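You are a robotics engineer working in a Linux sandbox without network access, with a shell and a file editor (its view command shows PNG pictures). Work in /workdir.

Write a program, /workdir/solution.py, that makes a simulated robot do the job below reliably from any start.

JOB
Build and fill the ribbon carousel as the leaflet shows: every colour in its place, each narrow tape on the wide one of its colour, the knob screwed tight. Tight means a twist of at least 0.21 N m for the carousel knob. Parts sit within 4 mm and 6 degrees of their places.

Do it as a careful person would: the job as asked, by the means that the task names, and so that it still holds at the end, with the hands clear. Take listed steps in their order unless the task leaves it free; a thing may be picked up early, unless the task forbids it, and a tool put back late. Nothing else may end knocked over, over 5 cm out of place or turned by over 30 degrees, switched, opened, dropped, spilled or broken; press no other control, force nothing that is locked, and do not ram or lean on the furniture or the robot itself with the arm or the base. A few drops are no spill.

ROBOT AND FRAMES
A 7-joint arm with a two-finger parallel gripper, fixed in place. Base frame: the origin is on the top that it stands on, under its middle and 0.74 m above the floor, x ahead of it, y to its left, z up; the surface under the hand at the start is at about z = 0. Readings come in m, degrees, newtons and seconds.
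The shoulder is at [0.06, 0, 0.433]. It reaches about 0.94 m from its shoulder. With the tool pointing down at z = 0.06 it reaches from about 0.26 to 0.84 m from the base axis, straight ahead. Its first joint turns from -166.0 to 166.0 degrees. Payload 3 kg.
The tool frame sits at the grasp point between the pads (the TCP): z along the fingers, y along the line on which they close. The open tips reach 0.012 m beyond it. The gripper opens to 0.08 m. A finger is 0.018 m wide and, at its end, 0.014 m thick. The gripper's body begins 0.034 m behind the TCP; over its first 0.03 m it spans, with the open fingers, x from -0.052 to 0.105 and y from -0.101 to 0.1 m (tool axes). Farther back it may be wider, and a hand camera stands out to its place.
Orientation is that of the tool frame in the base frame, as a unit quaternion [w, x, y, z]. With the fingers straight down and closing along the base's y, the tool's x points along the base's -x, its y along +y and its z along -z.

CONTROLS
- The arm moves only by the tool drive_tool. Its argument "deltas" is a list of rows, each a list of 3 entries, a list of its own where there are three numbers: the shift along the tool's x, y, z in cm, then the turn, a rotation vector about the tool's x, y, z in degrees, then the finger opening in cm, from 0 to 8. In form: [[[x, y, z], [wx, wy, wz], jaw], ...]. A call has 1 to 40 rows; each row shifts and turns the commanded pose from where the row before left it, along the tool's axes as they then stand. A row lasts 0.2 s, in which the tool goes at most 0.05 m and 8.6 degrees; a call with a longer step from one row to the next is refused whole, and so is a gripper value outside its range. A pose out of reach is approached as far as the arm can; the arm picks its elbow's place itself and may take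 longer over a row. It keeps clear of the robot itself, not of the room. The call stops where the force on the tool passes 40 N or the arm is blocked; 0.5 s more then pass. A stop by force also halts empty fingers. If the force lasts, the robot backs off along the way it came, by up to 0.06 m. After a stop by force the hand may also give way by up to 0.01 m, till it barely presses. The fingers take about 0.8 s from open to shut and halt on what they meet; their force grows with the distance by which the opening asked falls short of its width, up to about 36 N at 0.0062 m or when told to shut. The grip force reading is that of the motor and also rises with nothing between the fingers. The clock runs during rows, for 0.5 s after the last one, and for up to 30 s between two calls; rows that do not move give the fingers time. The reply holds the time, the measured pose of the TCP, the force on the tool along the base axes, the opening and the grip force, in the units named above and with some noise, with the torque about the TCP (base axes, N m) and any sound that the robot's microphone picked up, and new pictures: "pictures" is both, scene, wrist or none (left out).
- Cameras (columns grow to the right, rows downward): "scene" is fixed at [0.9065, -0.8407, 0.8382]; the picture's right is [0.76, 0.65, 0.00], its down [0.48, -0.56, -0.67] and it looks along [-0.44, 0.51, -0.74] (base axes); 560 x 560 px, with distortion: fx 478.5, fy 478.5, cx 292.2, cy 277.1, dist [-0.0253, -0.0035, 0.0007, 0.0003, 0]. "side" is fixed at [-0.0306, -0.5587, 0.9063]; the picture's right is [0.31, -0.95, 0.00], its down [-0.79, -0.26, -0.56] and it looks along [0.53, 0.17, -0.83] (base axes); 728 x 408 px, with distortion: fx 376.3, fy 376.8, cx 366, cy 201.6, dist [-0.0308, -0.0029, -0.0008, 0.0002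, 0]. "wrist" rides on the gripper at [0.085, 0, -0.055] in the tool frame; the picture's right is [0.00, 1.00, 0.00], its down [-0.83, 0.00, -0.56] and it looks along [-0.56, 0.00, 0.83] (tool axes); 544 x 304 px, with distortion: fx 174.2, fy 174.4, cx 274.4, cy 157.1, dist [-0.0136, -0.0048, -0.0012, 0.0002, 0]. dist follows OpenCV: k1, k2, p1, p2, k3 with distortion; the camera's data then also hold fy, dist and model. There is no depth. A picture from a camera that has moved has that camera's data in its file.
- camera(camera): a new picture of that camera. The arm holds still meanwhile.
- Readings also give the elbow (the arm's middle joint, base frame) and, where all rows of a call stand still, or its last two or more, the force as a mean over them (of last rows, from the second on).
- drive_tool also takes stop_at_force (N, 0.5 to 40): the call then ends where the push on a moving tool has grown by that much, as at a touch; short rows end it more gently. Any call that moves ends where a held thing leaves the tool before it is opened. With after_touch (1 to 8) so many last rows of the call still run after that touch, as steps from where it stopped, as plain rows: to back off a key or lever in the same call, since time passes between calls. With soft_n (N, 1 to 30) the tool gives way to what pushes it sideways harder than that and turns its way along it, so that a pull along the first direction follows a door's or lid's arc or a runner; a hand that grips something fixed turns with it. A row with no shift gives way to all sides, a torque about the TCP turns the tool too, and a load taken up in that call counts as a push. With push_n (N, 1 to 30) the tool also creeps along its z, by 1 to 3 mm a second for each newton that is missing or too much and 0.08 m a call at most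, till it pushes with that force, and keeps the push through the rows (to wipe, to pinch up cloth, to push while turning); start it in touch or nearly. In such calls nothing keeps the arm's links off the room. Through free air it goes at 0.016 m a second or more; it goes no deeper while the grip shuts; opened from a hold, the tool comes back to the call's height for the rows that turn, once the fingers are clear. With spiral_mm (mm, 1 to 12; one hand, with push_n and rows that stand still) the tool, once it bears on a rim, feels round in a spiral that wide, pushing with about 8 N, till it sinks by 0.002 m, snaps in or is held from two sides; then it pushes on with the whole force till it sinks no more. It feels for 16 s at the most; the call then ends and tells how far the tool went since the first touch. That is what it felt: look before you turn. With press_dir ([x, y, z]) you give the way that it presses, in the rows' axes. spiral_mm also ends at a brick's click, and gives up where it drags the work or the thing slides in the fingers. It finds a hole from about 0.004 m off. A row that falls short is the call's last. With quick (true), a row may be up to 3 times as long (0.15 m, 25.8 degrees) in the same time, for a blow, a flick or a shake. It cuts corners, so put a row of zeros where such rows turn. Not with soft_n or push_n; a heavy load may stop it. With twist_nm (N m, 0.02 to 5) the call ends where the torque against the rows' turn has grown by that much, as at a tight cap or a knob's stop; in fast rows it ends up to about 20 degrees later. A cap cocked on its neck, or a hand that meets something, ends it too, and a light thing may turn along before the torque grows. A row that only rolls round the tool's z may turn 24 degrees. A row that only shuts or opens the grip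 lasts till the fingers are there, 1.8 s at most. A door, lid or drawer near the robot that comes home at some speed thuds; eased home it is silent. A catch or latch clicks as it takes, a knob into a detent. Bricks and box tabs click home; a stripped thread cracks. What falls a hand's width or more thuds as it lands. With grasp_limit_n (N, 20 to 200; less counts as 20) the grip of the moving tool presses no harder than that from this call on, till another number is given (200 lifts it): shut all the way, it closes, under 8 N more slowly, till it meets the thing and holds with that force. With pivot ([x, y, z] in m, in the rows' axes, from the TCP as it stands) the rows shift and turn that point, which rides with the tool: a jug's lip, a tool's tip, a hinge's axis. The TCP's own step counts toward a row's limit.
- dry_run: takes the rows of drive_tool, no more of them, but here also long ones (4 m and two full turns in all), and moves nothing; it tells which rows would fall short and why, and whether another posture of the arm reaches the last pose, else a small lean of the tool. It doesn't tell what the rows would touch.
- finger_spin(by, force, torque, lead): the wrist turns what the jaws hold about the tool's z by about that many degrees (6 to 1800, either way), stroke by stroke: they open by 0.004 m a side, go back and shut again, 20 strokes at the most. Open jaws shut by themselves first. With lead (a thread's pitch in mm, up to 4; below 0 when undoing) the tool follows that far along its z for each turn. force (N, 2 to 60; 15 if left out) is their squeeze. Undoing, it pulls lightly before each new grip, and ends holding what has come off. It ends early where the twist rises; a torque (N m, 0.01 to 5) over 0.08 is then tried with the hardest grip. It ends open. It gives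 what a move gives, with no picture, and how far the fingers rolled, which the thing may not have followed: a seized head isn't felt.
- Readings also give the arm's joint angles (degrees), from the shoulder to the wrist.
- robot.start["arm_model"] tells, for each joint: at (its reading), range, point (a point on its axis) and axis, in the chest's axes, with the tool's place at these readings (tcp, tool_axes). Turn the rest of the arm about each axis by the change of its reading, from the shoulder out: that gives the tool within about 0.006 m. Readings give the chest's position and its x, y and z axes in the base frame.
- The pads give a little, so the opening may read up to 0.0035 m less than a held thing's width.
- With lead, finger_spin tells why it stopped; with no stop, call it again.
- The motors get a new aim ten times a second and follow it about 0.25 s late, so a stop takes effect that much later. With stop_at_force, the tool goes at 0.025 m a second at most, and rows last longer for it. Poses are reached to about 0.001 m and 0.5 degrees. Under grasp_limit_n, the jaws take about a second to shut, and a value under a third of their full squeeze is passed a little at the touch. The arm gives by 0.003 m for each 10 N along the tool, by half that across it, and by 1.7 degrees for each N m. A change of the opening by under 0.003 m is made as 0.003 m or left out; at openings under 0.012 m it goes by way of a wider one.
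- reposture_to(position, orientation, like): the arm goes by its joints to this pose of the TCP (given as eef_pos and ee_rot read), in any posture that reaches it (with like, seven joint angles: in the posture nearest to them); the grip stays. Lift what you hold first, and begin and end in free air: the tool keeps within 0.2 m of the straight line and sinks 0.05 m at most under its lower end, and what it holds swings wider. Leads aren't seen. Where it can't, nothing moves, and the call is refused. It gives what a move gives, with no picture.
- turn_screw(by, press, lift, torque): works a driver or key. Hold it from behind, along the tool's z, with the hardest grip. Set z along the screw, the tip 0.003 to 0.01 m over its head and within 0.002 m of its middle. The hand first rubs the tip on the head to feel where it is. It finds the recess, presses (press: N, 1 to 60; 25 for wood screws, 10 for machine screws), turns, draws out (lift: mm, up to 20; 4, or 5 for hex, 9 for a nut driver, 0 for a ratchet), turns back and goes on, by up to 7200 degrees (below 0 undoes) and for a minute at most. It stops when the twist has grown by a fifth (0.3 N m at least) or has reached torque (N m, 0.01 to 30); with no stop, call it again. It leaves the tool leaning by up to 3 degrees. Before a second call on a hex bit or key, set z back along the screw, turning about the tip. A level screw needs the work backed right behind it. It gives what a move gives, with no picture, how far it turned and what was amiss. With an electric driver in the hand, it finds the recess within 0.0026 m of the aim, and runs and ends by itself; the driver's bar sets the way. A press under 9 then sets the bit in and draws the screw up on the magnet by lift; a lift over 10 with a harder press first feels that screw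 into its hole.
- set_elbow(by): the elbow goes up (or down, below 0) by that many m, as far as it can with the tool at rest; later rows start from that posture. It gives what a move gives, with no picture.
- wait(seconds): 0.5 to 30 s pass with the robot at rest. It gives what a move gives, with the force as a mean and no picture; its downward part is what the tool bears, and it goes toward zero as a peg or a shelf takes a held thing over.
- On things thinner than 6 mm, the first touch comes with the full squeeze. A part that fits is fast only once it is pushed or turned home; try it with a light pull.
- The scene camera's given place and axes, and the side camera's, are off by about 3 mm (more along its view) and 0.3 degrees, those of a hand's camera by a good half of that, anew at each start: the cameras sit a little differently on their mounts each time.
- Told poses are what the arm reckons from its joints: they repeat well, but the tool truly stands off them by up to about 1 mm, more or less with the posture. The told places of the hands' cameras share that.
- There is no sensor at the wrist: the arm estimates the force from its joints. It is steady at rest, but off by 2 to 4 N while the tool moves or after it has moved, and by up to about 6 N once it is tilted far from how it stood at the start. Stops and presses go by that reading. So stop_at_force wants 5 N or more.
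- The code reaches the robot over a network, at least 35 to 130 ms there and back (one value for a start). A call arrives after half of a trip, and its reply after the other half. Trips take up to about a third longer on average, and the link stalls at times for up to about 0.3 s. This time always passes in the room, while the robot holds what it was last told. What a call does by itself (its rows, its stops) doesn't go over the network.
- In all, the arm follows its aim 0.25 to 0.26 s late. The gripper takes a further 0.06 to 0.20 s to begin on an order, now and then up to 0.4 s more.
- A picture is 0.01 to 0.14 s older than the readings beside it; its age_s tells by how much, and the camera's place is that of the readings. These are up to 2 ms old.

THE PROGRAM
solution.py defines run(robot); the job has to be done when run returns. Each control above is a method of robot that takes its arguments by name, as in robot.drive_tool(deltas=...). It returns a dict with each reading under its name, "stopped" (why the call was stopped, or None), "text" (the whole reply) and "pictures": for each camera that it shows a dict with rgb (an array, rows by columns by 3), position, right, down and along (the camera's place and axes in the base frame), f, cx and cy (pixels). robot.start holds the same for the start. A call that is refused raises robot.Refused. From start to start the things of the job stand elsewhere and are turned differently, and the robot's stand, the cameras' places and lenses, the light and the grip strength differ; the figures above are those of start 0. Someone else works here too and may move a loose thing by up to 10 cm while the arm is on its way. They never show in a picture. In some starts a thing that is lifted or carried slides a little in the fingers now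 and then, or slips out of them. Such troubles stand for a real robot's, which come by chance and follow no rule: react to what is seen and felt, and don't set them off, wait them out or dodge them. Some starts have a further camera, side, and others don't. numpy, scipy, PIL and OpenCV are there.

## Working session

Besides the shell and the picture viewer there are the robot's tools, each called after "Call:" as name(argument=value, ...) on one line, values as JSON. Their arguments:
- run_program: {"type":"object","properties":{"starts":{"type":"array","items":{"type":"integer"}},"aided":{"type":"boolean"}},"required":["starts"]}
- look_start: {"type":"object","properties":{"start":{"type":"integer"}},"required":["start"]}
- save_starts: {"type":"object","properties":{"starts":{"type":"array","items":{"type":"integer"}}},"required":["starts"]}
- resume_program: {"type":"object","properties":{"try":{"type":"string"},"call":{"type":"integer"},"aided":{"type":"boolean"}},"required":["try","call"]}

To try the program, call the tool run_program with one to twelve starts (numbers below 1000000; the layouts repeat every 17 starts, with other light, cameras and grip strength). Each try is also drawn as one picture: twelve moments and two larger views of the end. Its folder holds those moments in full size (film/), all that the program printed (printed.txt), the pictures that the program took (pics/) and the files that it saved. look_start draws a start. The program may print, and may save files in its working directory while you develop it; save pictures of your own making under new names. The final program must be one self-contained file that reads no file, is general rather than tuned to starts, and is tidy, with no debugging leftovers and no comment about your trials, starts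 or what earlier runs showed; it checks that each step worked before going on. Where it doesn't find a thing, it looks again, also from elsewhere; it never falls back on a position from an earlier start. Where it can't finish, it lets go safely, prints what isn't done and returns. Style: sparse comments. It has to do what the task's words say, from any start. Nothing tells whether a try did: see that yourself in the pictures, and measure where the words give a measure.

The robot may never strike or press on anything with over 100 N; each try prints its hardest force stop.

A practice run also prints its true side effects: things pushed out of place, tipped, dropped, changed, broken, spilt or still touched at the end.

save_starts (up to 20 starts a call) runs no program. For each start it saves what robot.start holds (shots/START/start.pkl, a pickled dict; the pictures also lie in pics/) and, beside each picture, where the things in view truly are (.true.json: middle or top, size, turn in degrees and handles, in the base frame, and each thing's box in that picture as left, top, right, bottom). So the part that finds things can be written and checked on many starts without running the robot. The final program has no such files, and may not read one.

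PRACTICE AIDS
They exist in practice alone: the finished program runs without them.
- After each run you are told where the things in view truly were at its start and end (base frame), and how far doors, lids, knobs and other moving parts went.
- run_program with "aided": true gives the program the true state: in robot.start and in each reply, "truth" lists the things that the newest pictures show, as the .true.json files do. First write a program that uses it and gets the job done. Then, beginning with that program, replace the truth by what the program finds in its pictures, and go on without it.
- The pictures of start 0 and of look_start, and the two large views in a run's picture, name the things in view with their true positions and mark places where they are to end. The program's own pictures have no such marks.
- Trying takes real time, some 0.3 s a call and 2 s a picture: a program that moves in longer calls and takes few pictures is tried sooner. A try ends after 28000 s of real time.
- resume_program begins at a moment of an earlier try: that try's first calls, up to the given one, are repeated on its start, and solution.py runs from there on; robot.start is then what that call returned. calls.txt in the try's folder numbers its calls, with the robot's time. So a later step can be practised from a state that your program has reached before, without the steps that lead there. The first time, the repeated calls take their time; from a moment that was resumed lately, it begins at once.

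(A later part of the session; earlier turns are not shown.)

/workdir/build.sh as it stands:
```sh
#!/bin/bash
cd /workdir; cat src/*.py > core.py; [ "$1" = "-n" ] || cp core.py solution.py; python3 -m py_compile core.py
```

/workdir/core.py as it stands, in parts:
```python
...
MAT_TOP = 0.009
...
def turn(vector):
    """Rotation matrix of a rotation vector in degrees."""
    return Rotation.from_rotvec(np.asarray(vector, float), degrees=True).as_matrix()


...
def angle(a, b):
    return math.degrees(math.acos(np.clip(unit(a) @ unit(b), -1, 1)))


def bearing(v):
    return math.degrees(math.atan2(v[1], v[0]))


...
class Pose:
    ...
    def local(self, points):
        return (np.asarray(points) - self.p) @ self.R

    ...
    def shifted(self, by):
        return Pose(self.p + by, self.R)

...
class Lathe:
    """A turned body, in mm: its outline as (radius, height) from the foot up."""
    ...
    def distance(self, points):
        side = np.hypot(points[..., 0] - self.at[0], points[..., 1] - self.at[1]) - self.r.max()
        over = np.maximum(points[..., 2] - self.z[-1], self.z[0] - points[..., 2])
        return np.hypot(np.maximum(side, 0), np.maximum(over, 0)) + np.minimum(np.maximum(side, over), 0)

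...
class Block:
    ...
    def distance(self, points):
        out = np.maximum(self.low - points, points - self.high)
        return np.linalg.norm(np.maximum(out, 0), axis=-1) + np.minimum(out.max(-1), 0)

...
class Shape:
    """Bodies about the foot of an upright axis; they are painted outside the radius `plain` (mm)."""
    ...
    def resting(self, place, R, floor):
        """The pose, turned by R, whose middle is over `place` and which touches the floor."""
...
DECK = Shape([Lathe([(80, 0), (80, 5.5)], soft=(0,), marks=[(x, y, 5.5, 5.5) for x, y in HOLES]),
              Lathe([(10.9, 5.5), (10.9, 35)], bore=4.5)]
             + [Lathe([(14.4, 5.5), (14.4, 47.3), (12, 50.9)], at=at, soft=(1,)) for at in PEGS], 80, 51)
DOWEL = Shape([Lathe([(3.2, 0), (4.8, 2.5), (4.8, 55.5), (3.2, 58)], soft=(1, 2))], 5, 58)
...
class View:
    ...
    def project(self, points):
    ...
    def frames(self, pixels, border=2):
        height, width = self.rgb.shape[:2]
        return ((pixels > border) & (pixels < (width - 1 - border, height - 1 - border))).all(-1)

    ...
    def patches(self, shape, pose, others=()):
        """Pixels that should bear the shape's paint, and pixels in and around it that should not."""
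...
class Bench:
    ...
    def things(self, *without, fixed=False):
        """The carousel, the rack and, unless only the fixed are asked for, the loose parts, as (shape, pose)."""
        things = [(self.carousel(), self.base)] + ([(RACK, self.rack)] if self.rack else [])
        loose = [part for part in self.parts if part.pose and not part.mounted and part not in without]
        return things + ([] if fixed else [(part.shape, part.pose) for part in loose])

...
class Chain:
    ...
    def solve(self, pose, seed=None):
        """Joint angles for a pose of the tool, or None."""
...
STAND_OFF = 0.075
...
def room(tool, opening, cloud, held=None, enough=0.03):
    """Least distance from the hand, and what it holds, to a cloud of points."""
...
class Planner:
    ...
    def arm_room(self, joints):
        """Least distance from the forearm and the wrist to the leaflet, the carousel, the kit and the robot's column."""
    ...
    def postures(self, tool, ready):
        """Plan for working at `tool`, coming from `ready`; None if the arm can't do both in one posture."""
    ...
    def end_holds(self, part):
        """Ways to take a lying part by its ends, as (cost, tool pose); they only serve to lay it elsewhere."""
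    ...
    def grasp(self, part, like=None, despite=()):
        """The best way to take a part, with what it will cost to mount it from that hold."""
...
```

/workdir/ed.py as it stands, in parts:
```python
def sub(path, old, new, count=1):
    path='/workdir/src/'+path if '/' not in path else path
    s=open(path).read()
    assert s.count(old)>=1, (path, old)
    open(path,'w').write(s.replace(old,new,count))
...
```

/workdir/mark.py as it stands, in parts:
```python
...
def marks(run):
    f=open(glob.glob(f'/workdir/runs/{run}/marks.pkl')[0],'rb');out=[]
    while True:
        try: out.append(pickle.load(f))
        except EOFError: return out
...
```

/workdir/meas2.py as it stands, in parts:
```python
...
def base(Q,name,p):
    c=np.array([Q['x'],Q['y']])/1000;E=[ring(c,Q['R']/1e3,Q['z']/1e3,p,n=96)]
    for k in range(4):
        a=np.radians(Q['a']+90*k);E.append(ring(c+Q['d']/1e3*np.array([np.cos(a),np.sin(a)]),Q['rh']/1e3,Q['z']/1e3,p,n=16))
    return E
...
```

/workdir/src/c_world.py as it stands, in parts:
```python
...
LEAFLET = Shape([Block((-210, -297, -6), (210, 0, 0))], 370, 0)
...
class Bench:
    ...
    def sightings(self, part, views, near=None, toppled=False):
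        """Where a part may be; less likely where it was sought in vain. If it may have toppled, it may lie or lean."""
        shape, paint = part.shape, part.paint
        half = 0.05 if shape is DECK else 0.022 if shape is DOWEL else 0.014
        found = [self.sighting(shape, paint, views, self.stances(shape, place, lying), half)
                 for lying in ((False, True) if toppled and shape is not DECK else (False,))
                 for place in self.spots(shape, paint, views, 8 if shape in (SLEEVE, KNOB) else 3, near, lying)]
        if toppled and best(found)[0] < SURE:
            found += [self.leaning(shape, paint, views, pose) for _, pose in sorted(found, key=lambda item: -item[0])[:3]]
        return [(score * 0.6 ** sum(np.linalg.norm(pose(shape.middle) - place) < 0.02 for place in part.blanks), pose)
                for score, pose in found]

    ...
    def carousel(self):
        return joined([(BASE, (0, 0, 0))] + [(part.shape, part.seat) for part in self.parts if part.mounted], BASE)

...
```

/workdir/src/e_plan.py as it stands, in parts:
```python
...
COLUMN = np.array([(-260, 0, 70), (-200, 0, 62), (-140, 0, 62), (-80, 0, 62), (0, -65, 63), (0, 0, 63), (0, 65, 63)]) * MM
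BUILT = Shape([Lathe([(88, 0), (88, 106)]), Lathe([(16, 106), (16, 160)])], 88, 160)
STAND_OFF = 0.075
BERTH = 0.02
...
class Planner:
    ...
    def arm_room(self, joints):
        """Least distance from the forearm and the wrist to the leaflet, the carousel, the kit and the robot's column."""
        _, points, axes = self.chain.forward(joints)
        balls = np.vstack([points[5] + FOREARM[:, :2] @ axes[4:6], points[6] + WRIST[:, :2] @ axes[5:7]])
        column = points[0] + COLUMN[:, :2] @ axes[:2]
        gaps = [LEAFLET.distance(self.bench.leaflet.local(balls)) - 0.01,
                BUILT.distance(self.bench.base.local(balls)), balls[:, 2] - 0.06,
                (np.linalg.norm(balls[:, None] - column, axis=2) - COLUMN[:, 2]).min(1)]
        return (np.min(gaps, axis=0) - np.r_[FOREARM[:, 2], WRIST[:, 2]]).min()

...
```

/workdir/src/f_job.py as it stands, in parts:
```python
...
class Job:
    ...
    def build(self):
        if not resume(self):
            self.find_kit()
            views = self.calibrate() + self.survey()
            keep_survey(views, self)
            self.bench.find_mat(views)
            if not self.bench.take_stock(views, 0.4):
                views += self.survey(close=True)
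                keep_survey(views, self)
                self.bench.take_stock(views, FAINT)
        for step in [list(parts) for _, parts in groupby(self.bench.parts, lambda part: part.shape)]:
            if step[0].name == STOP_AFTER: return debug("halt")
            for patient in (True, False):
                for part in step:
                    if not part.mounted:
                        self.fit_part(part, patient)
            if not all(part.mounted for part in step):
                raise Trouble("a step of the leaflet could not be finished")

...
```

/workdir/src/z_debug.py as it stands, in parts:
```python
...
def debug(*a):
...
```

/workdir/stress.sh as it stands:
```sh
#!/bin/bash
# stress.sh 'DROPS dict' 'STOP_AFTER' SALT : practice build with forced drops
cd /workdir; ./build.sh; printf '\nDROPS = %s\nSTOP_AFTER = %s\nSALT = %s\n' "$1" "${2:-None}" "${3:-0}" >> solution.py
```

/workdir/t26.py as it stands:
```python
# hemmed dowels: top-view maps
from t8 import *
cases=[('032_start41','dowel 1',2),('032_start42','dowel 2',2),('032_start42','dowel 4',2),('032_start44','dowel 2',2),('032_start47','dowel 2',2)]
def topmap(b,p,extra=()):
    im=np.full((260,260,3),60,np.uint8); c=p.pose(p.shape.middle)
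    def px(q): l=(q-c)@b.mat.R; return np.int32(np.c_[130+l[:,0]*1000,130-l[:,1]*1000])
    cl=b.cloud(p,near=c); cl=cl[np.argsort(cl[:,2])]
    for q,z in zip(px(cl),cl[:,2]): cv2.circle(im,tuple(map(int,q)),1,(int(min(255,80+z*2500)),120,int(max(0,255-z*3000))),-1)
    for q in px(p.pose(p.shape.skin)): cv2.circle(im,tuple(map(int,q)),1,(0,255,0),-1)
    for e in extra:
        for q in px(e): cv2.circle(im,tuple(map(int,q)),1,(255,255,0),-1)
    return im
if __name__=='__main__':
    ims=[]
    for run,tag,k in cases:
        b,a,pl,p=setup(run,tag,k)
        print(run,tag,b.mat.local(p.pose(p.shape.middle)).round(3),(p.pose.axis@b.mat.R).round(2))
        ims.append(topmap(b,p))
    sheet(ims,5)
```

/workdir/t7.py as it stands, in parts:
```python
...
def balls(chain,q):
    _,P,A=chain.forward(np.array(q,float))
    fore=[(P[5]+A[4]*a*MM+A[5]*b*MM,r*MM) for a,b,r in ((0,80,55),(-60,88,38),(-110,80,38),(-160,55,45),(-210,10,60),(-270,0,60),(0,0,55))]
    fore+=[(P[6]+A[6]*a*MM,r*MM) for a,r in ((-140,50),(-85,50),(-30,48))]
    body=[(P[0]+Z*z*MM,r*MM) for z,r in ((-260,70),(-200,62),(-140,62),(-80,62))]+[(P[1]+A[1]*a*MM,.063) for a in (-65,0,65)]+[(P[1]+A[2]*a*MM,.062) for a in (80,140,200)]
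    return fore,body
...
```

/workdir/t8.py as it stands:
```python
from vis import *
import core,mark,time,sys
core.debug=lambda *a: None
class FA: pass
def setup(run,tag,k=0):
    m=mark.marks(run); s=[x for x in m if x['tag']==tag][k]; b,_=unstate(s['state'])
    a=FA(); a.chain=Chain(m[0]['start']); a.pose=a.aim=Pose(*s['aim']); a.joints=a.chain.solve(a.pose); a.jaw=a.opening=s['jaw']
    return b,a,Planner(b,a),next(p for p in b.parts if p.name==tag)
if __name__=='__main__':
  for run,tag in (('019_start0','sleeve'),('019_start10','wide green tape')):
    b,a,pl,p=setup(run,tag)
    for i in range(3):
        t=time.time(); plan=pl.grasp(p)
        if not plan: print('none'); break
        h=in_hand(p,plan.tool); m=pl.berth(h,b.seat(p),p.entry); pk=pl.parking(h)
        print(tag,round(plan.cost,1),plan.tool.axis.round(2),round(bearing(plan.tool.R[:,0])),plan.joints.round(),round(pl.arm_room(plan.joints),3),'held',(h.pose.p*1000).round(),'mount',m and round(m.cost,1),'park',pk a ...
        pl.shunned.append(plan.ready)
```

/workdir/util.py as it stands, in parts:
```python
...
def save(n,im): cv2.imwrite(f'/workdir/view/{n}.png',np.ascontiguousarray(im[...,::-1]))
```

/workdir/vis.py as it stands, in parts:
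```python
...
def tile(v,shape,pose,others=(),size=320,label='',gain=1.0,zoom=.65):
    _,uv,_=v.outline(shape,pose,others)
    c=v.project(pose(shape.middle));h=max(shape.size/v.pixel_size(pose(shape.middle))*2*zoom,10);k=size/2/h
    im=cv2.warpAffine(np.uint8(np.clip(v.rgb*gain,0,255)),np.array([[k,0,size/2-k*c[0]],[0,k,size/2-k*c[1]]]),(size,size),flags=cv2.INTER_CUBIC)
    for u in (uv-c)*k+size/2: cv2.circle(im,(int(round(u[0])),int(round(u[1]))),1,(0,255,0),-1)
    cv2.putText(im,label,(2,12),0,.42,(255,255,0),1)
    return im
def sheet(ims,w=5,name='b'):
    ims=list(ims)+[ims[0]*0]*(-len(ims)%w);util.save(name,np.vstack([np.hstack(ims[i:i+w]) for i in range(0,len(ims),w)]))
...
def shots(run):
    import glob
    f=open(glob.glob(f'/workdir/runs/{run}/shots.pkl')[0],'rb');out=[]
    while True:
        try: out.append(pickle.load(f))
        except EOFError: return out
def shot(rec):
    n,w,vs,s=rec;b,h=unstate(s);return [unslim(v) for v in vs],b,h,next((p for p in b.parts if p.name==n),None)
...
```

```bash
cd /workdir && cat > t28.py <<'EOF'
from t26 import *
m=mark.marks('033_start42'); print([(x['tag'],x['calls']) for x in m])
r=shots('033_start42'); print([(i,x[0][-1],x[1][:3]) for i,x in enumerate(r)][20:])
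for k in (3,-1):
    b,a,pl,p=setup('033_start42','dowel 2',k)
    p.pose=DOWEL.resting(np.array([.4585,.4105,0]),turn(Z*90)@turn(Y*90),MAT_TOP)
    print(b.rack.local(p.pose(DOWEL.middle))*1000,[ (q.name,q.mounted,q.racked) for q in b.parts[:4]])
    cloud=b.cloud(p,near=p.pose.p); jaw=.072; res=[]
    for c,tool in pl.end_holds(p):
        res.append((min(room(tool.shifted(-tool.axis*bk),jaw,cloud) for bk in (0,.02,.045))*1000,room(tool,jaw,p.pose(DOWEL.skin))*1000,c,bool(pl.postures(tool,tool.shifted(-tool.axis*STAND_OFF)))))
    print(np.round(sorted(res,reverse=True)[:4],1))
ims=[]
for rec in r:
    if rec[0]=='dowel 2' and rec[1] in('far','near','survey') and len(ims)<18:
        vs,b,h,q=shot(rec)
        for v in vs[:3]:
            if v.frames(v.project(p.pose(DOWEL.middle))): ims.append(tile(v,DOWEL,p.pose,b.things(q),size=170,zoom=.9,label=rec[1]))
sheet(ims[2:14],6)
EOF
python3 t28.py
```

```text
[('dowel 1', 12), ('dowel 1', 26), ('dowel 2', 53), ('dowel 2', 67), ('dowel 3', 73), ('dowel 4', 89), ('dowel 4', 104), ('dowel 2', 110), ('dowel 2', 119), ('dowel 2', 159), ('dowel 2', 209), ('dowel 2', 270), ('dowel 2', 321), ('dowel 4', 365), ('dowel 4', 380), ('end', 397)]
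[(20, '2', 'sur'), (21, '2', 'sur'), (22, '2', 'sur'), (23, '2', 'sur'), (24, '2', 'sur'), (25, '2', 'sur'), (26, '2', 'far'), (27, '2', 'far'), (28, '2', 'far'), (29, '2', 'sur'), (30, '2', 'sur'), (31, '2', 'sur'), (32, '2', 'far'), (33, '2', 'far'), (34, '2', 'far'), (35, '2', 'far'), (36, '2', 'far'), (37, '2', 'far'), (38, '2', 'nea'), (39, '2', 'sur'), (40, '2', 'sur'), (41, '2', 'sur'), (42, '2', 'far'), (43, '2', 'far'), (44, '2', 'far'), (45, '2', 'far'), (46, '2', 'sur'), (47, '2', 'sur'), (48, '2', 'sur'), (49, '2', 'far'), (50, '2', 'far'), (51, '4', 'far'), (52, '4', 'far'), (53, '4', 'nea'), (54, '4', 'far'), (55, '4', 'nea'), (56, '4', 'ove'), (57, '4', 'aft')]
[ 0.8742599  21.02159445  4.8       ] [('dowel 1', True, False), ('dowel 2', False, False), ('dowel 3', True, False), ('dowel 4', False, False)]
[[3.3 7.  5.9 0. ]
 [2.5 7.  5.5 0. ]
 [2.5 7.  5.5 0. ]
 [2.5 7.  4.8 0. ]]
[ 0.8742599  21.02159445  4.8       ] [('dowel 1', True, False), ('dowel 2', False, False), ('dowel 3', True, False), ('dowel 4', False, False)]
[[2.3 7.  5.2 0. ]
 [1.3 7.  4.8 0. ]
 [1.3 7.  4.8 0. ]
 [1.3 7.  4.2 0. ]]
```

View /workdir/view/b.png

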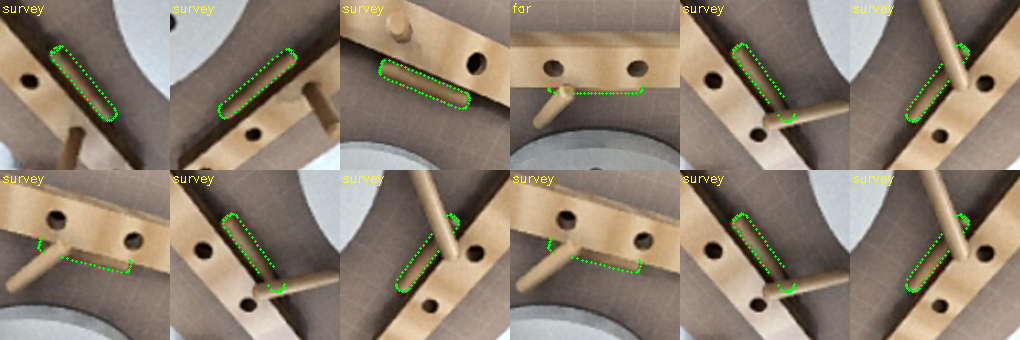

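```bash
cd /workdir && cat > t28.py <<'EOF'
from t26 import *
b,a,pl,p=setup('033_start42','dowel 2',3)
p.pose=DOWEL.resting(np.array([.4585,.4105,0]),turn(Z*90)@turn(Y*90),MAT_TOP)
b.parts[3].pose=None
cloud=b.cloud(p,near=p.pose.p); jaw=.072; res=[]
for c,tool in pl.end_holds(p):
    j=a.chain.solve(tool)
    res.append((min(room(tool.shifted(-tool.axis*bk),jaw,cloud) for bk in (0,.02,.045))*1000,bearing(tool.R[:,0]),angle(tool.axis,-Z),c,bool(pl.postures(tool,tool.shifted(-tool.axis*STAND_OFF))),-1 if j is None else pl.arm_room(j)*1000,0 if j is None else j[6]))
for f in (0,1): print(np.round(sorted([r for r in res if (abs(r[1])>90)==f],reverse=True)[:3],1))
print(a.chain.low,a.chain.high, pl.grasp(p))
EOF
python3 t28.py
```

```text
[[   4.4   -0.     0.     5.5    0.     7.2 -133.7]
 [   4.4   -0.     0.     4.8    0.     5.2 -133.7]
 [   4.3   -0.    10.     5.9    0.    -8.2 -119.1]]
[[  4.4 180.    0.    5.5   0.    7.2  46.3]
 [  4.4 180.    0.    4.8   0.    5.2  46.3]
 [  2.4 180.    0.    4.8   0.    7.2  46.1]]
[-164.  -99. -164.    6. -164.  -33. -209.] [164.  99. 164. 174. 164. 179. 119.] Plan(cost=np.float64(31.374433542036698), tool=<core.Pose object at 0x7f9f79ee6630>, ready=<core.Pose object at 0x7f9f79edc6b0>, joints=array([  40.45408474,   40.92803309,    3.66892063,  112.05709256,
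          7.82617141,   34.62148105, -143.36615989]), target=None)
```

```bash
cd /workdir && python3 - <<'EOF'
from ed import *
sub('e_plan.py','''BUILT = Shape([Lathe([(88, 0), (88, 106)]), Lathe([(16, 106), (16, 160)])], 88, 160)
''','''# What the arm keeps clear of: the carousel before its deck is on, and after.
HALF_BUILT = Shape([Lathe([(88, 0), (88, 66)]), Lathe([(6, 66), (6, 137)])], 88, 137)
BUILT = Shape([Lathe([(88, 0), (88, 106)]), Lathe([(16, 106), (16, 160)])], 88, 160)
''')
sub('e_plan.py','''        gaps = [LEAFLET.distance(self.bench.leaflet.local(balls)) - 0.01,
                BUILT.distance(self.bench.base.local(balls)), balls[:, 2] - 0.06,''','''        carousel = BUILT if any(part.mounted and part.shape is DECK for part in self.bench.parts) else HALF_BUILT
        gaps = [LEAFLET.distance(self.bench.leaflet.local(balls)) - 0.01,
                carousel.distance(self.bench.base.local(balls)), balls[:, 2] - 0.06,''')
sub('f_job.py','''            for patient in (True, False):
''','''            for patient in (True, False, False):
''')
sub('c_world.py','''        shape, paint = part.shape, part.paint
        before, part.pose, part.last = part.pose, None, part.pose(shape.middle)
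''','''        shape, paint = part.shape, part.paint
        if shape is DOWEL and max(view.patches(shape, part.pose, self.things(part))[2] for view in views) < 0.55:
            return debug("  hidden")
        before, part.pose, part.last = part.pose, None, part.pose(shape.middle)
''')
EOF
./build.sh -n; python3 t28.py; sed -n '/def mishap/,/^SALT/p' src/z_debug.py | head -5; grep -h -B3 "^TROUBLE.*left the" runs/02[4-7]*/log.txt runs/031*/log.txt | grep -E "^route|SHORT|TROUBLE" | cut -c1-150 | head -40
```

```text
[[   4.4   -0.     0.     5.5    1.    30.5 -133.7]
 [   4.4   -0.     0.     4.8    1.    28.5 -133.7]
 [   4.3   -0.    10.     5.9    1.    16.6 -119.1]]
[[  4.4 180.    0.    5.5   1.   30.5  46.3]
 [  4.4 180.    0.    4.8   1.   28.5  46.3]
 [  2.4 180.    0.    4.8   1.   30.6  46.1]]
[-164.  -99. -164.    6. -164.  -33. -209.] [164.  99. 164. 174. 164. 179. 119.] Plan(cost=np.float64(28.780150204015534), tool=<core.Pose object at 0x7fd1706d2b10>, ready=<core.Pose object at 0x7fd18ae660f0>, joints=array([ 4.62902059e+01,  3.82663891e+01, -4.99758276e-03,  1.19886467e+02,
       -1.19049059e-02,  2.18528750e+01, -1.33712348e+02]), target=None)
def mishap(job, part):
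    import zlib
    a = job.arm
    rng = np.random.default_rng(zlib.crc32((part.name + str(SALT) + str(np.round(job.robot.first["eef_pos"], 3))).encode()))
    chance = DROPS.get(part.name.split()[0], DROPS.get(part.name.split()[-1], 0))
TROUBLE the deck left the fingers [0.255, -0.6551, 0.1394] 0.0
TROUBLE the wide green tape left the fingers [0.4011, -0.1391, 0.1309] 0.0
TROUBLE the wide blue tape left the fingers [0.3607, -0.5982, 0.1632] 0.0
TROUBLE the wide pink tape left the fingers [0.3175, -0.3082, 0.1777] 0.0
TROUBLE the narrow green tape left the fingers [0.3932, -0.0667, 0.1561] 0.0
TROUBLE the sleeve left the fingers [0.2476, -0.0984, 0.114] 0.0
TROUBLE the teal spool left the fingers [0.3065, -0.5191, 0.1226] 0.0
TROUBLE the orange spool left the fingers [0.6723, -0.4412, 0.1561] 0.0
TROUBLE the deck left the fingers [0.1694, -0.3041, 0.1143] 0.0
TROUBLE the wide blue tape left the fingers [0.3309, -0.4148, 0.1768] 0.0
TROUBLE the wide pink tape left the fingers [0.4503, -0.5561, 0.1306] 0.0
TROUBLE the narrow yellow tape left the fingers [0.6294, -0.3347, 0.1159] 0.0
TROUBLE the narrow blue tape left the fingers [0.7629, -0.2306, 0.1012] 0.0
TROUBLE the orange spool left the fingers [0.5763, 0.2129, 0.1073] 0.0
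TROUBLE the purple spool left the fingers [0.5652, 0.0243, 0.1823] 0.0
TROUBLE the deck left the fingers [0.2724, -0.1007, 0.1131] 0.0
TROUBLE the wide green tape left the fingers [0.5861, 0.1424, 0.1771] 0.0
TROUBLE the wide blue tape left the fingers [0.4209, 0.0168, 0.1622] 0.0
TROUBLE the sleeve left the fingers [0.6981, 0.296, 0.1851] 0.0
TROUBLE the red spool left the fingers [0.5929, -0.054, 0.1483] 0.0
TROUBLE the deck left the fingers [0.2993, -0.0754, 0.1508] 0.0
TROUBLE the wide green tape left the fingers [0.6925, 0.1991, 0.1621] 0.0
TROUBLE the wide yellow tape left the fingers [0.5557, 0.2708, 0.1598] 0.0
TROUBLE the narrow green tape left the fingers [0.6109, 0.1591, 0.1749] 0.0
TROUBLE the sleeve left the fingers [0.6487, 0.1539, 0.1695] 0.0
route 2 [[0.706, 0.145, 0.152], [0.608, 0.167, 0.15]] [17.0, 31.0, 0.0, 121.0, 0.0, 27.0, -129.0]
TROUBLE the wide green tape left the fingers [0.7695, 0.1139, 0.1133] 0.0
route 2 [[0.306, -0.524, 0.139], [0.273, -0.452, 0.114]] [-65.0, 29.0, -0.0, 135.0, -0.0, 16.0, -124.0]
TROUBLE the orange spool left the fingers [0.4731, -0.2953, 0.1062] 0.003
route 2 [[0.178, -0.347, 0.141], [0.372, -0.284, 0.149]] [-43.0, 16.0, 0.0, 151.0, 1.0, 12.0, -33.0]
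TROUBLE the wide blue tape left the fingers [0.2906, -0.3255, 0.1456] 0.002
route 2 [[0.273, -0.452, 0.148], [0.273, -0.452, 0.088]] [-65.0, 34.0, 0.0, 133.0, 0.0, 13.0, -115.0]
TROUBLE the dowel 3 left the fingers [0.3614, -0.4135, 0.1341] 0.0
   SHORT [-0.16, 0.85, -0.17] stopped in row 4: the held thing left the tool; the commanded pose is now the measured one [-24.0, 26.0, 0.0, 146.0, -3.
TROUBLE the purple spool left the fingers [0.4646, -0.1684, 0.1042] 0.023
route 2 [[0.486, 0.484, 0.142], [0.361, 0.398, 0.15]] [53.0, 24.0, -0.0, 136.0, -0.0, 20.0, -138.0]
TROUBLE the wide green tape left the fingers [0.4968, 0.49, 0.1372] 0.0
route 2 [[0.398, -0.375, 0.151], [0.472, -0.235, 0.149]] [-30.0, 21.0, 0.0, 141.0, 0.0, 18.0, -20.0]
TROUBLE the wide blue tape left the fingers [0.3378, -0.4382, 0.1235] 0.0
   SHORT [-0.54, -0.09, -0.13] stopped in row 4: the held thing left the tool; the commanded pose is now the measured one [-35.0, 62.0, 2.0, 72.0, -2.
```

```bash
cd /workdir && ./stress.sh '{"dowel":0.5}' '"teal spool"' 2; tail -3 solution.py
```

```text
DROPS = {"dowel":0.5}
STOP_AFTER = "teal spool"
SALT = 2
```

Call:
run_program(starts=[42,45,46,48,49,50])

```text
start 42: the program ran to its end; ended at 584 s after 236 calls; force stops 0; side effects: none; picture: runs/034_start42/film.png
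truly, at the start (base frame, m): spool dowel middle [0.478, 0.342, 0.038], turned 90.0 degrees; ribbon spool middle [0.436, 0.176, 0.022], turned -142.0 degrees; spool dowel middle [0.478, 0.387, 0.038], turned 90.0 degrees; ribbon spool middle [0.269, 0.554, 0.022], turned 80.0 degrees; spool dowel middle [0.478, 0.432, 0.038], turned 90.0 degrees; ribbon spool middle [0.36, 0.646, 0.022], turned 120.0 degrees; spool dowel middle [0.478, 0.477, 0.038], turned 90.0 degrees; ribbon spool middle [0.531, 0.166, 0.022], turned -171.0 degrees; carousel deck middle [0.303, 0.12, 0.035], turned 90.0 degrees; wide washi tape roll middle [0.236, 0.787, 0.022], turned -157.0 degrees; narrow washi tape roll middle [0.55, 0.472, 0.015], turned -142.0 degrees; wide washi tape roll middle [0.464, 0.035, 0.022], turned 93.0 degrees; narrow washi tape roll middle [0.258, 0.663, 0.017], turned 57.0 degrees; wide washi tape roll middle [0.31, 0.785, 0.022], turned -177.0 degrees; narrow washi tape roll middle [0.435, 0.565, 0.017], turned -136.0 degrees; wide washi tape roll middle [0.52, 0.618, 0.022], turned -91.0 degrees
truly, at the end (base frame, m): spool dowel middle [0.323, 0.472, 0.044], turned 99.0 degrees; ribbon spool middle [0.436, 0.176, 0.022], turned -142.0 degrees; spool dowel middle [0.434, 0.424, 0.014], turned 146.0 degrees; ribbon spool middle [0.269, 0.554, 0.022], turned 80.0 degrees; spool dowel middle [0.455, 0.429, 0.014], turned 170.0 degrees; ribbon spool middle [0.36, 0.646, 0.022], turned 120.0 degrees; spool dowel middle [0.385, 0.41, 0.044], turned 99.0 degrees; ribbon spool middle [0.531, 0.166, 0.022], turned -171.0 degrees; carousel deck middle [0.303, 0.12, 0.035], turned 90.0 degrees; wide washi tape roll middle [0.236, 0.787, 0.022], turned -157.0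 degrees; narrow washi tape roll middle [0.55, 0.472, 0.015], turned -142.0 degrees; wide washi tape roll middle [0.464, 0.035, 0.022], turned 93.0 degrees; narrow washi tape roll middle [0.258, 0.663, 0.017], turned 57.0 degrees; wide washi tape roll middle [0.31, 0.785, 0.022], turned -177.0 degrees; narrow washi tape roll middle [0.435, 0.565, 0.017], turned -136.0 degrees; wide washi tape roll middle [0.52, 0.618, 0.022], turned -91.0 degrees
dowel 2: the dowel 2 left the fingers; trying again
dowel 3: the dowel 3 left the fingers; trying again
Stopped: a step of the leaflet could not be finished.
Not done: dowel 2, dowel 3, teal spool, orange spool, purple spool, red spool, deck, wide green tape, wide yellow tape, wide blue tape, wide pink tape, narrow green tape, narrow yellow tape, narrow blue tape, narrow pink tape, sleeve, knob.

start 45: the program ran to its end; ended at 263 s after 146 calls; force stops 0; side effects: none; picture: runs/034_start45/film.png
truly, at the start (base frame, m): spool dowel middle [0.545, -0.06, 0.038], turned 45.0 degrees; ribbon spool middle [0.348, 0.0, 0.022], turned 146.0 degrees; spool dowel middle [0.577, -0.029, 0.038], turned 45.0 degrees; ribbon spool middle [0.663, -0.025, 0.022], turned 60.0 degrees; spool dowel middle [0.608, 0.003, 0.038], turned 45.0 degrees; ribbon spool middle [0.759, 0.221, 0.022], turned 144.0 degrees; spool dowel middle [0.64, 0.035, 0.038], turned 45.0 degrees; ribbon spool middle [0.614, -0.081, 0.022], turned 40.0 degrees; carousel deck middle [0.264, -0.094, 0.035], turned 45.0 degrees; wide washi tape roll middle [0.762, 0.093, 0.022], turned 112.0 degrees; narrow washi tape roll middle [0.557, 0.226, 0.017], turned -20.0 degrees; wide washi tape roll middle [0.511, -0.172, 0.022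], turned -21.0 degrees; narrow washi tape roll middle [0.783, 0.345, 0.014], turned -35.0 degrees; wide washi tape roll middle [0.693, 0.386, 0.022], turned -33.0 degrees; narrow washi tape roll middle [0.647, 0.272, 0.017], turned 33.0 degrees; wide washi tape roll middle [0.665, 0.072, 0.022], turned -131.0 degrees
truly, at the end (base frame, m): spool dowel middle [0.526, 0.141, 0.044], turned 130.0 degrees; ribbon spool middle [0.348, 0.0, 0.022], turned 146.0 degrees; spool dowel middle [0.439, 0.141, 0.044], turned -46.0 degrees; ribbon spool middle [0.663, -0.025, 0.022], turned 60.0 degrees; spool dowel middle [0.439, 0.053, 0.044], turned 60.0 degrees; ribbon spool middle [0.759, 0.221, 0.022], turned 144.0 degrees; spool dowel middle [0.527, 0.053, 0.044], turned 149.0 degrees; ribbon spool middle [0.614, -0.081, 0.022], turned 40.0 degrees; carousel deck middle [0.264, -0.094, 0.035], turned 45.0 degrees; wide washi tape roll middle [0.762, 0.093, 0.022], turned 112.0 degrees; narrow washi tape roll middle [0.557, 0.226, 0.017], turned -20.0 degrees; wide washi tape roll middle [0.511, -0.172, 0.022], turned -21.0 degrees; narrow washi tape roll middle [0.783, 0.345, 0.014], turned -35.0 degrees; wide washi tape roll middle [0.693, 0.386, 0.022], turned -33.0 degrees; narrow washi tape roll middle [0.647, 0.272, 0.017], turned 33.0 degrees; wide washi tape roll middle [0.665, 0.072, 0.022], turned -131.0 degrees
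dowel 2: the dowel 2 left the fingers; trying again
dowel 4: the dowel 4 left the fingers; trying again
Not done: teal spool, orange spool, purple spool, red spool, deck, wide green tape, wide yellow tape, wide blue tape, wide pink tape, narrow green tape, narrow yellow tape, narrow blue tape, narrow pink tape, sleeve, knob.

start 46: the program ran to its end; ended at 312 s after 170 calls; force stops 0; side effects: none; picture: runs/034_start46/film.png
truly, at the start (base frame, m): spool dowel middle [0.478, 0.292, 0.038], turned 90.0 degrees; ribbon spool middle [0.549, 0.348, 0.021], turned 51.0 degrees; spool dowel middle [0.478, 0.337, 0.038], turned 90.0 degrees; ribbon spool middle [0.358, 0.51, 0.022], turned 90.0 degrees; spool dowel middle [0.478, 0.382, 0.038], turned 90.0 degrees; ribbon spool middle [0.262, 0.571, 0.022], turned 112.0 degrees; spool dowel middle [0.478, 0.427, 0.038], turned 90.0 degrees; ribbon spool middle [0.529, 0.113, 0.022], turned 35.0 degrees; carousel deck middle [0.308, 0.103, 0.035], turned 7.0 degrees; wide washi tape roll middle [0.364, 0.603, 0.022], turned 25.0 degrees; narrow washi tape roll middle [0.346, 0.229, 0.017], turned 83.0 degrees; wide washi tape roll middle [0.52, 0.242, 0.022], turned -43.0 degrees; narrow washi tape roll middle [0.237, 0.735, 0.017], turned -106.0 degrees; wide washi tape roll middle [0.296, 0.646, 0.022], turned -90.0 degrees; narrow washi tape roll middle [0.514, 0.568, 0.017], turned 179.0 degrees; wide washi tape roll middle [0.551, 0.502, 0.019], turned 1.0 degrees
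truly, at the end (base frame, m): spool dowel middle [0.323, 0.421, 0.044], turned 134.0 degrees; ribbon spool middle [0.549, 0.348, 0.021], turned 51.0 degrees; spool dowel middle [0.262, 0.359, 0.044], turned -92.0 degrees; ribbon spool middle [0.358, 0.51, 0.022], turned 90.0 degrees; spool dowel middle [0.324, 0.298, 0.044], turned -4.0 degrees; ribbon spool middle [0.262, 0.571, 0.022], turned 112.0 degrees; spool dowel middle [0.386, 0.361, 0.044], turned 80.0 degrees; ribbon spool middle [0.529, 0.113, 0.022], turned 35.0 degrees; carousel deck middle [0.308, 0.103, 0.035], turned 7.0 degrees; wide washi tape roll middle [0.364, 0.603, 0.022], turned 25.0 degrees; narrow washi tape roll middle [0.346, 0.229, 0.017], turned 83.0 degrees; wide washi tape roll middle [0.52, 0.242, 0.022], turned -43.0 degrees; narrow washi tape roll middle [0.237, 0.735, 0.017], turned -106.0 degrees; wide washi tape roll middle [0.296, 0.646, 0.022], turned -90.0 degrees; narrow washi tape roll middle [0.514, 0.568, 0.017], turned 179.0 degrees; wide washi tape roll middle [0.551, 0.502, 0.019], turned 1.0 degrees
dowel 1: the dowel 1 left the fingers; trying again
dowel 3: the dowel 3 left the fingers; trying again
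dowel 3: the dowel 3 is not to be seen; trying again
Not done: teal spool, orange spool, purple spool, red spool, deck, wide green tape, wide yellow tape, wide blue tape, wide pink tape, narrow green tape, narrow yellow tape, narrow blue tape, narrow pink tape, sleeve, knob.

start 48: the program ran to its end; ended at 1622 s after 968 calls; force stops 11, the hardest at 40 N; side effects: none; picture: runs/034_start48/film.png
truly, at the start (base frame, m): spool dowel middle [0.342, -0.478, 0.038], turned 0.0 degrees; ribbon spool middle [0.049, -0.447, 0.022], turned 179.0 degrees; spool dowel middle [0.387, -0.478, 0.038], turned 0.0 degrees; ribbon spool middle [0.462, -0.55, 0.02], turned 17.0 degrees; spool dowel middle [0.432, -0.478, 0.038], turned 0.0 degrees; ribbon spool middle [0.747, -0.44, 0.022], turned 3.0 degrees; spool dowel middle [0.477, -0.478, 0.038], turned 0.0 degrees; ribbon spool middle [0.26, -0.358, 0.022], turned 0.0 degrees; carousel deck middle [0.12, -0.303, 0.035], turned 0.0 degrees; wide washi tape roll middle [0.626, -0.403, 0.022], turned -18.0 degrees; narrow washi tape roll middle [0.252, -0.277, 0.017], turned -128.0 degrees; wide washi tape roll middle [0.284, -0.56, 0.018], turned 57.0 degrees; narrow washi tape roll middle [0.568, -0.245, 0.017], turned -7.0 degrees; wide washi tape roll middle [0.769, -0.233, 0.022], turned 58.0 degrees; narrow washi tape roll middle [0.647, -0.515, 0.017], turned -14.0 degrees; wide washi tape roll middle [0.559, -0.523, 0.022], turned -96.0 degrees
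truly, at the end (base frame, m): spool dowel middle [0.472, -0.323, 0.044], turned 11.0 degrees; ribbon spool middle [0.049, -0.447, 0.022], turned 179.0 degrees; spool dowel middle [0.118, -0.321, 0.02], turned -150.0 degrees; ribbon spool middle [0.462, -0.55, 0.02], turned 17.0 degrees; spool dowel middle [0.348, -0.323, 0.044], turned 7.0 degrees; ribbon spool middle [0.747, -0.44, 0.022], turned 3.0 degrees; spool dowel middle [0.41, -0.385, 0.044], turned -24.0 degrees; ribbon spool middle [0.26, -0.358, 0.022], turned 0.0 degrees; carousel deck middle [0.122, -0.298, 0.035], turned -1.0 degrees; wide washi tape roll middle [0.626, -0.403, 0.022], turned -18.0 degrees; narrow washi tape roll middle [0.252, -0.277, 0.017], turned -128.0 degrees; wide washi tape roll middle [0.284, -0.56, 0.018], turned 57.0 degrees; narrow washi tape roll middle [0.568, -0.245, 0.017], turned -7.0 degrees; wide washi tape roll middle [0.769, -0.233, 0.022], turned 58.0 degrees; narrow washi tape roll middle [0.647, -0.515, 0.017], turned -14.0 degrees; wide washi tape roll middle [0.559, -0.523, 0.022], turned -96.0 degrees
dowel 1: the dowel 1 left the fingers; trying again
dowel 2: the dowel 2 left the fingers; trying again
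dowel 2: the hand was held up; trying again
dowel 2: the hand was held up; trying again
dowel 2: the hand was held up; trying again
dowel 2: the hand was held up; trying again
dowel 2: the hand was held up; trying again
dowel 3: the hand was held up; trying again
dowel 3: the hand was held up; trying again
dowel 3: the hand was held up; trying again
dowel 3: the hand was held up; trying again
dowel 4: the dowel 4 left the fingers; trying again
dowel 2: the dowel 2 does not keep still; trying again
dowel 2: the hand was held up; trying again
dowel 2: the hand was held up; trying again
dowel 2: the hand was held up; trying again
dowel 2: the hand was held up; trying again
dowel 2: the dowel 2 is not to be seen; trying again
dowel 2: the dowel 2 is not to be seen; trying again
dowel 2: the dowel 2 is not to be seen; trying again
dowel 2: the arm did not get through; trying again
dowel 2: the dowel 2 is not to be seen; trying again
dowel 2: the hand was held up; trying again
dowel 2: the hand was held up; trying again
Stopped: a step of the leaflet could not be finished.
Not done: dowel 2, teal spool, orange spool, purple spool, red spool, deck, wide green tape, wide yellow tape, wide blue tape, wide pink tape, narrow green tape, narrow yellow tape, narrow blue tape, narrow pink tape, sleeve, knob.

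start 49: the program ran to its end; ended at 581 s after 305 calls; force stops 0; side effects: none; picture: runs/034_start49/film.png
truly, at the start (base frame, m): spool dowel middle [0.58, -0.025, 0.038], turned 45.0 degrees; ribbon spool middle [0.374, 0.073, 0.022], turned 178.0 degrees; spool dowel middle [0.612, 0.007, 0.038], turned 45.0 degrees; ribbon spool middle [0.591, 0.286, 0.022], turned 48.0 degrees; spool dowel middle [0.644, 0.039, 0.038], turned 45.0 degrees; ribbon spool middle [0.629, 0.419, 0.019], turned 126.0 degrees; spool dowel middle [0.676, 0.07, 0.038], turned 45.0 degrees; ribbon spool middle [0.415, -0.233, 0.022], turned 59.0 degrees; carousel deck middle [0.299, -0.059, 0.035], turned 45.0 degrees; wide washi tape roll middle [0.783, 0.345, 0.022], turned -71.0 degrees; narrow washi tape roll middle [0.423, 0.001, 0.017], turned -154.0 degrees; wide washi tape roll middle [0.484, -0.176, 0.022], turned 17.0 degrees; narrow washi tape roll middle [0.731, 0.222, 0.017], turned 130.0 degrees; wide washi tape roll middle [0.808, 0.249, 0.022], turned 93.0 degrees; narrow washi tape roll middle [0.622, -0.048, 0.017], turned 121.0 degrees; wide washi tape roll middle [0.563, -0.112, 0.022], turned -13.0 degrees
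truly, at the end (base frame, m): spool dowel middle [0.562, 0.176, 0.044], turned -158.0 degrees; ribbon spool middle [0.374, 0.073, 0.022], turned 178.0 degrees; spool dowel middle [0.474, 0.176, 0.044], turned 126.0 degrees; ribbon spool middle [0.591, 0.286, 0.022], turned 48.0 degrees; spool dowel middle [0.475, 0.088, 0.044], turned 31.0 degrees; ribbon spool middle [0.629, 0.419, 0.019], turned 126.0 degrees; spool dowel middle [0.562, 0.089, 0.044], turned 30.0 degrees; ribbon spool middle [0.415, -0.233, 0.022], turned 59.0 degrees; carousel deck middle [0.299, -0.059, 0.035], turned 45.0 degrees; wide washi tape roll middle [0.783, 0.345, 0.022], turned -70.0 degrees; narrow washi tape roll middle [0.423, 0.001, 0.017], turned -154.0 degrees; wide washi tape roll middle [0.484, -0.176, 0.022], turned 17.0 degrees; narrow washi tape roll middle [0.731, 0.222, 0.017], turned 130.0 degrees; wide washi tape roll middle [0.807, 0.249, 0.022], turned 93.0 degrees; narrow washi tape roll middle [0.622, -0.048, 0.017], turned 122.0 degrees; wide washi tape roll middle [0.563, -0.112, 0.022], turned -13.0 degrees
dowel 1: the dowel 1 left the fingers; trying again
dowel 2: the dowel 2 left the fingers; trying again
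Not done: teal spool, orange spool, purple spool, red spool, deck, wide green tape, wide yellow tape, wide blue tape, wide pink tape, narrow green tape, narrow yellow tape, narrow blue tape, narrow pink tape, sleeve, knob.

start 50: the program ran to its end; ended at 198 s after 115 calls; force stops 0; side effects: none; picture: runs/034_start50/film.png
truly, at the start (base frame, m): spool dowel middle [0.428, 0.343, 0.038], turned 90.0 degrees; ribbon spool middle [0.218, 0.26, 0.022], turned 90.0 degrees; spool dowel middle [0.428, 0.388, 0.038], turned 90.0 degrees; ribbon spool middle [0.484, 0.467, 0.022], turned 174.0 degrees; spool dowel middle [0.428, 0.433, 0.038], turned 90.0 degrees; ribbon spool middle [0.483, 0.589, 0.022], turned 105.0 degrees; spool dowel middle [0.428, 0.478, 0.038], turned 90.0 degrees; ribbon spool middle [0.296, 0.255, 0.022], turned -32.0 degrees; carousel deck middle [0.253, 0.12, 0.035], turned 90.0 degrees; wide washi tape roll middle [0.452, 0.727, 0.022], turned 88.0 degrees; narrow washi tape roll middle [0.504, 0.26, 0.014], turned 169.0 degrees; wide washi tape roll middle [0.405, 0.033, 0.022], turned 125.0 degrees; narrow washi tape roll middle [0.156, 0.758, 0.015], turned -85.0 degrees; wide washi tape roll middle [0.325, 0.673, 0.022], turned -150.0 degrees; narrow washi tape roll middle [0.217, 0.624, 0.017], turned 17.0 degrees; wide washi tape roll middle [0.313, 0.797, 0.02], turned -16.0 degrees
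truly, at the end (base frame, m): spool dowel middle [0.273, 0.472, 0.044], turned 99.0 degrees; ribbon spool middle [0.218, 0.26, 0.022], turned 90.0 degrees; spool dowel middle [0.211, 0.41, 0.044], turned -92.0 degrees; ribbon spool middle [0.484, 0.467, 0.022], turned 174.0 degrees; spool dowel middle [0.273, 0.348, 0.044], turned 98.0 degrees; ribbon spool middle [0.483, 0.589, 0.022], turned 105.0 degrees; spool dowel middle [0.335, 0.41, 0.044], turned 150.0 degrees; ribbon spool middle [0.296, 0.255, 0.022], turned -32.0 degrees; carousel deck middle [0.253, 0.12, 0.035], turned 90.0 degrees; wide washi tape roll middle [0.452, 0.727, 0.022], turned 88.0 degrees; narrow washi tape roll middle [0.504, 0.26, 0.014], turned 169.0 degrees; wide washi tape roll middle [0.405, 0.033, 0.022], turned 125.0 degrees; narrow washi tape roll middle [0.156, 0.758, 0.015], turned -85.0 degrees; wide washi tape roll middle [0.325, 0.673, 0.022], turned -150.0 degrees; narrow washi tape roll middle [0.217, 0.624, 0.017], turned 17.0 degrees; wide washi tape roll middle [0.313, 0.797, 0.02], turned -16.0 degrees
dowel 4: the dowel 4 left the fingers; trying again
Not done: teal spool, orange spool, purple spool, red spool, deck, wide green tape, wide yellow tape, wide blue tape, wide pink tape, narrow green tape, narrow yellow tape, narrow blue tape, narrow pink tape, sleeve, knob.
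```

```bash
cd /workdir && ./build.sh; f(){ grep -E "^== |DROP|HEMMED|TROUBLE|spot|stock|closed|grasp|SHORT|FORCE|hidden" runs/034_start$1/log.txt | cut -c1-$2 | awk '{k=$1" "$2" "$3; if(k!=p) print; p=k}'; }; f 48 170 | awk '/== dowel 2/{c++} c>=1' | head -48
```

```text
== dowel 2 call 154 t 297.6
 grasp dowel 2 1.567 [0.0, 0.0, -1.0] -50.0
  closed 0.009 0.01 [-0.35, 0.0, 37.8]
DROP dowel 2 0.107 25 [0.3982, -0.4045, 0.1968]
TROUBLE the dowel 2 left the fingers [0.4028, -0.3727, 0.2002] 0.0
== dowel 2 call 168 t 315.2
stock dowel 2 [0.56, 0.38, 0.23] 0.56
 grasp dowel 2 29.178 [-0.0, 0.0, -1.0] -53.246
  spot dowel 2 0.731 [-0.4832, -0.1741, 0.0691] [0.5384, -0.4223, 0.014] 89.857
 grasp dowel 2 29.161 [-0.0, 0.0, -1.0] -53.469
  spot dowel 2 0.776 [-0.07, -0.4, 0.48] [0.5383, -0.4227, 0.0145] 89.82
  closed 0.009 0.01 [-19.82, 0.0, 8.4]
   SHORT [1.34, -1.5, 8.79] None [-80.0, 34.0, -0.0, 158.0, 2.0, -12.0, -1.0] ening: 0.0088
TROUBLE the hand was held up [0.1132, -0.3289, 0.0507] 0.009
   SHORT [0.14, 0.8, -9.0] None [-81.0, 31.0, 1.0, 160.0, 2.0, -11.0, -1.0] 0.02, -0.12]
FORCE40 drive_tool 189 {}
   SHORT [0.66, -0.41, 8.45] stopped in row 2: the force on the tool passed its limit at 40 N (the readings are from after the stop); the commanded pose is now the measur
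TROUBLE the hand was held up [0.1124, -0.3274, 0.0503] 0.009
FORCE40 drive_tool 193 {}
   SHORT [1.66, -0.81, 6.35] stopped in row 2: the force on the tool passed its limit at 40 N (the readings are from after the stop); the commanded pose is now the measur
TROUBLE the hand was held up [0.1134, -0.3278, 0.0482] 0.009
FORCE40 drive_tool 197 {}
   SHORT [0.26, -0.01, 6.35] stopped in row 2: the force on the tool passed its limit at 40 N (the readings are from after the stop); the commanded pose is now the measur
TROUBLE the hand was held up [0.112, -0.327, 0.0482] 0.009
FORCE40 drive_tool 201 {}
   SHORT [-0.04, -0.51, 5.15] stopped in row 2: the force on the tool passed its limit at 40 N (the readings are from after the stop); the commanded pose is now the measu
TROUBLE the hand was held up [0.1117, -0.3275, 0.047] 0.009
FORCE40 drive_tool 205 {}
   SHORT [0.26, 0.09, 3.65] stopped in row 2: the force on the tool passed its limit at 40 N (the readings are from after the stop); the commanded pose is now the measure
TROUBLE the hand was held up [0.112, -0.3269, 0.0455] 0.009
FORCE40 drive_tool 209 {}
   SHORT [0.56, -0.01, 2.85] stopped in row 2: the force on the tool passed its limit at 40 N (the readings are from after the stop); the commanded pose is now the measur
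TROUBLE the hand was held up [0.1123, -0.327, 0.0447] 0.009
FORCE40 drive_tool 213 {}
   SHORT [0.66, 0.59, 2.85] stopped in row 2: the force on the tool passed its limit at 40 N (the readings are from after the stop); the commanded pose is now the measure
TROUBLE the hand was held up [0.1124, -0.3264, 0.0447] 0.009
FORCE40 drive_tool 217 {}
   SHORT [0.36, 1.09, 2.95] stopped in row 2: the force on the tool passed its limit at 40 N (the readings are from after the stop); the commanded pose is now the measure
TROUBLE the hand was held up [0.1121, -0.3259, 0.0448] 0.009
== dowel 3 call 224 t 419.8
 grasp dowel 3 0.899 [0.0, 0.0, -1.0] 130.0
  closed 0.009 0.01 [-0.28, 0.0, 37.7]
== dowel 4 call 240 t 447.5
 grasp dowel 4 0.741 [0.0, 0.0, -1.0] 100.0
  closed 0.009 0.01 [0.17, -0.0, 37.6]
DROP dowel 4 0.119 25 [0.4452, -0.4018, 0.197]
TROUBLE the dowel 4 left the fingers [0.4308, -0.3696, 0.2001] 0.0
== dowel 4 call 262 t 479.4
```

```bash
cd /workdir && grep -E "FORCE" runs/034_start48/log.txt | cut -c1-150; ls runs/034_start48/film; python3 -c "
from PIL import Image
im=Image.open('runs/034_start48/film.png'); print(im.size); im.thumbnail((1100,1100)); im.save('view/b.png')"
```

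```text
FORCE40 drive_tool 189 {}
FORCE40 drive_tool 193 {}
FORCE40 drive_tool 197 {}
FORCE40 drive_tool 201 {}
FORCE40 drive_tool 205 {}
FORCE40 drive_tool 209 {}
FORCE40 drive_tool 213 {}
FORCE40 drive_tool 217 {}
FORCE40 drive_tool 350 {'stop_at_force': 8}
FORCE40 drive_tool 393 {'stop_at_force': 8}
FORCE40 reposture_to 742 {'position': [0.07971771259745067, -0.2850918746907635, 0.06614040983138703], 'like': [-146.59245521792238, 40.53327379396078
00_0s.png
01_52s.png
02_111s.png
03_168s.png
04_258s.png
05_360s.png
06_572s.png
07_797s.png
08_986s.png
09_1152s.png
10_1420s.png
11_1622s.png
(1280, 1000)
```

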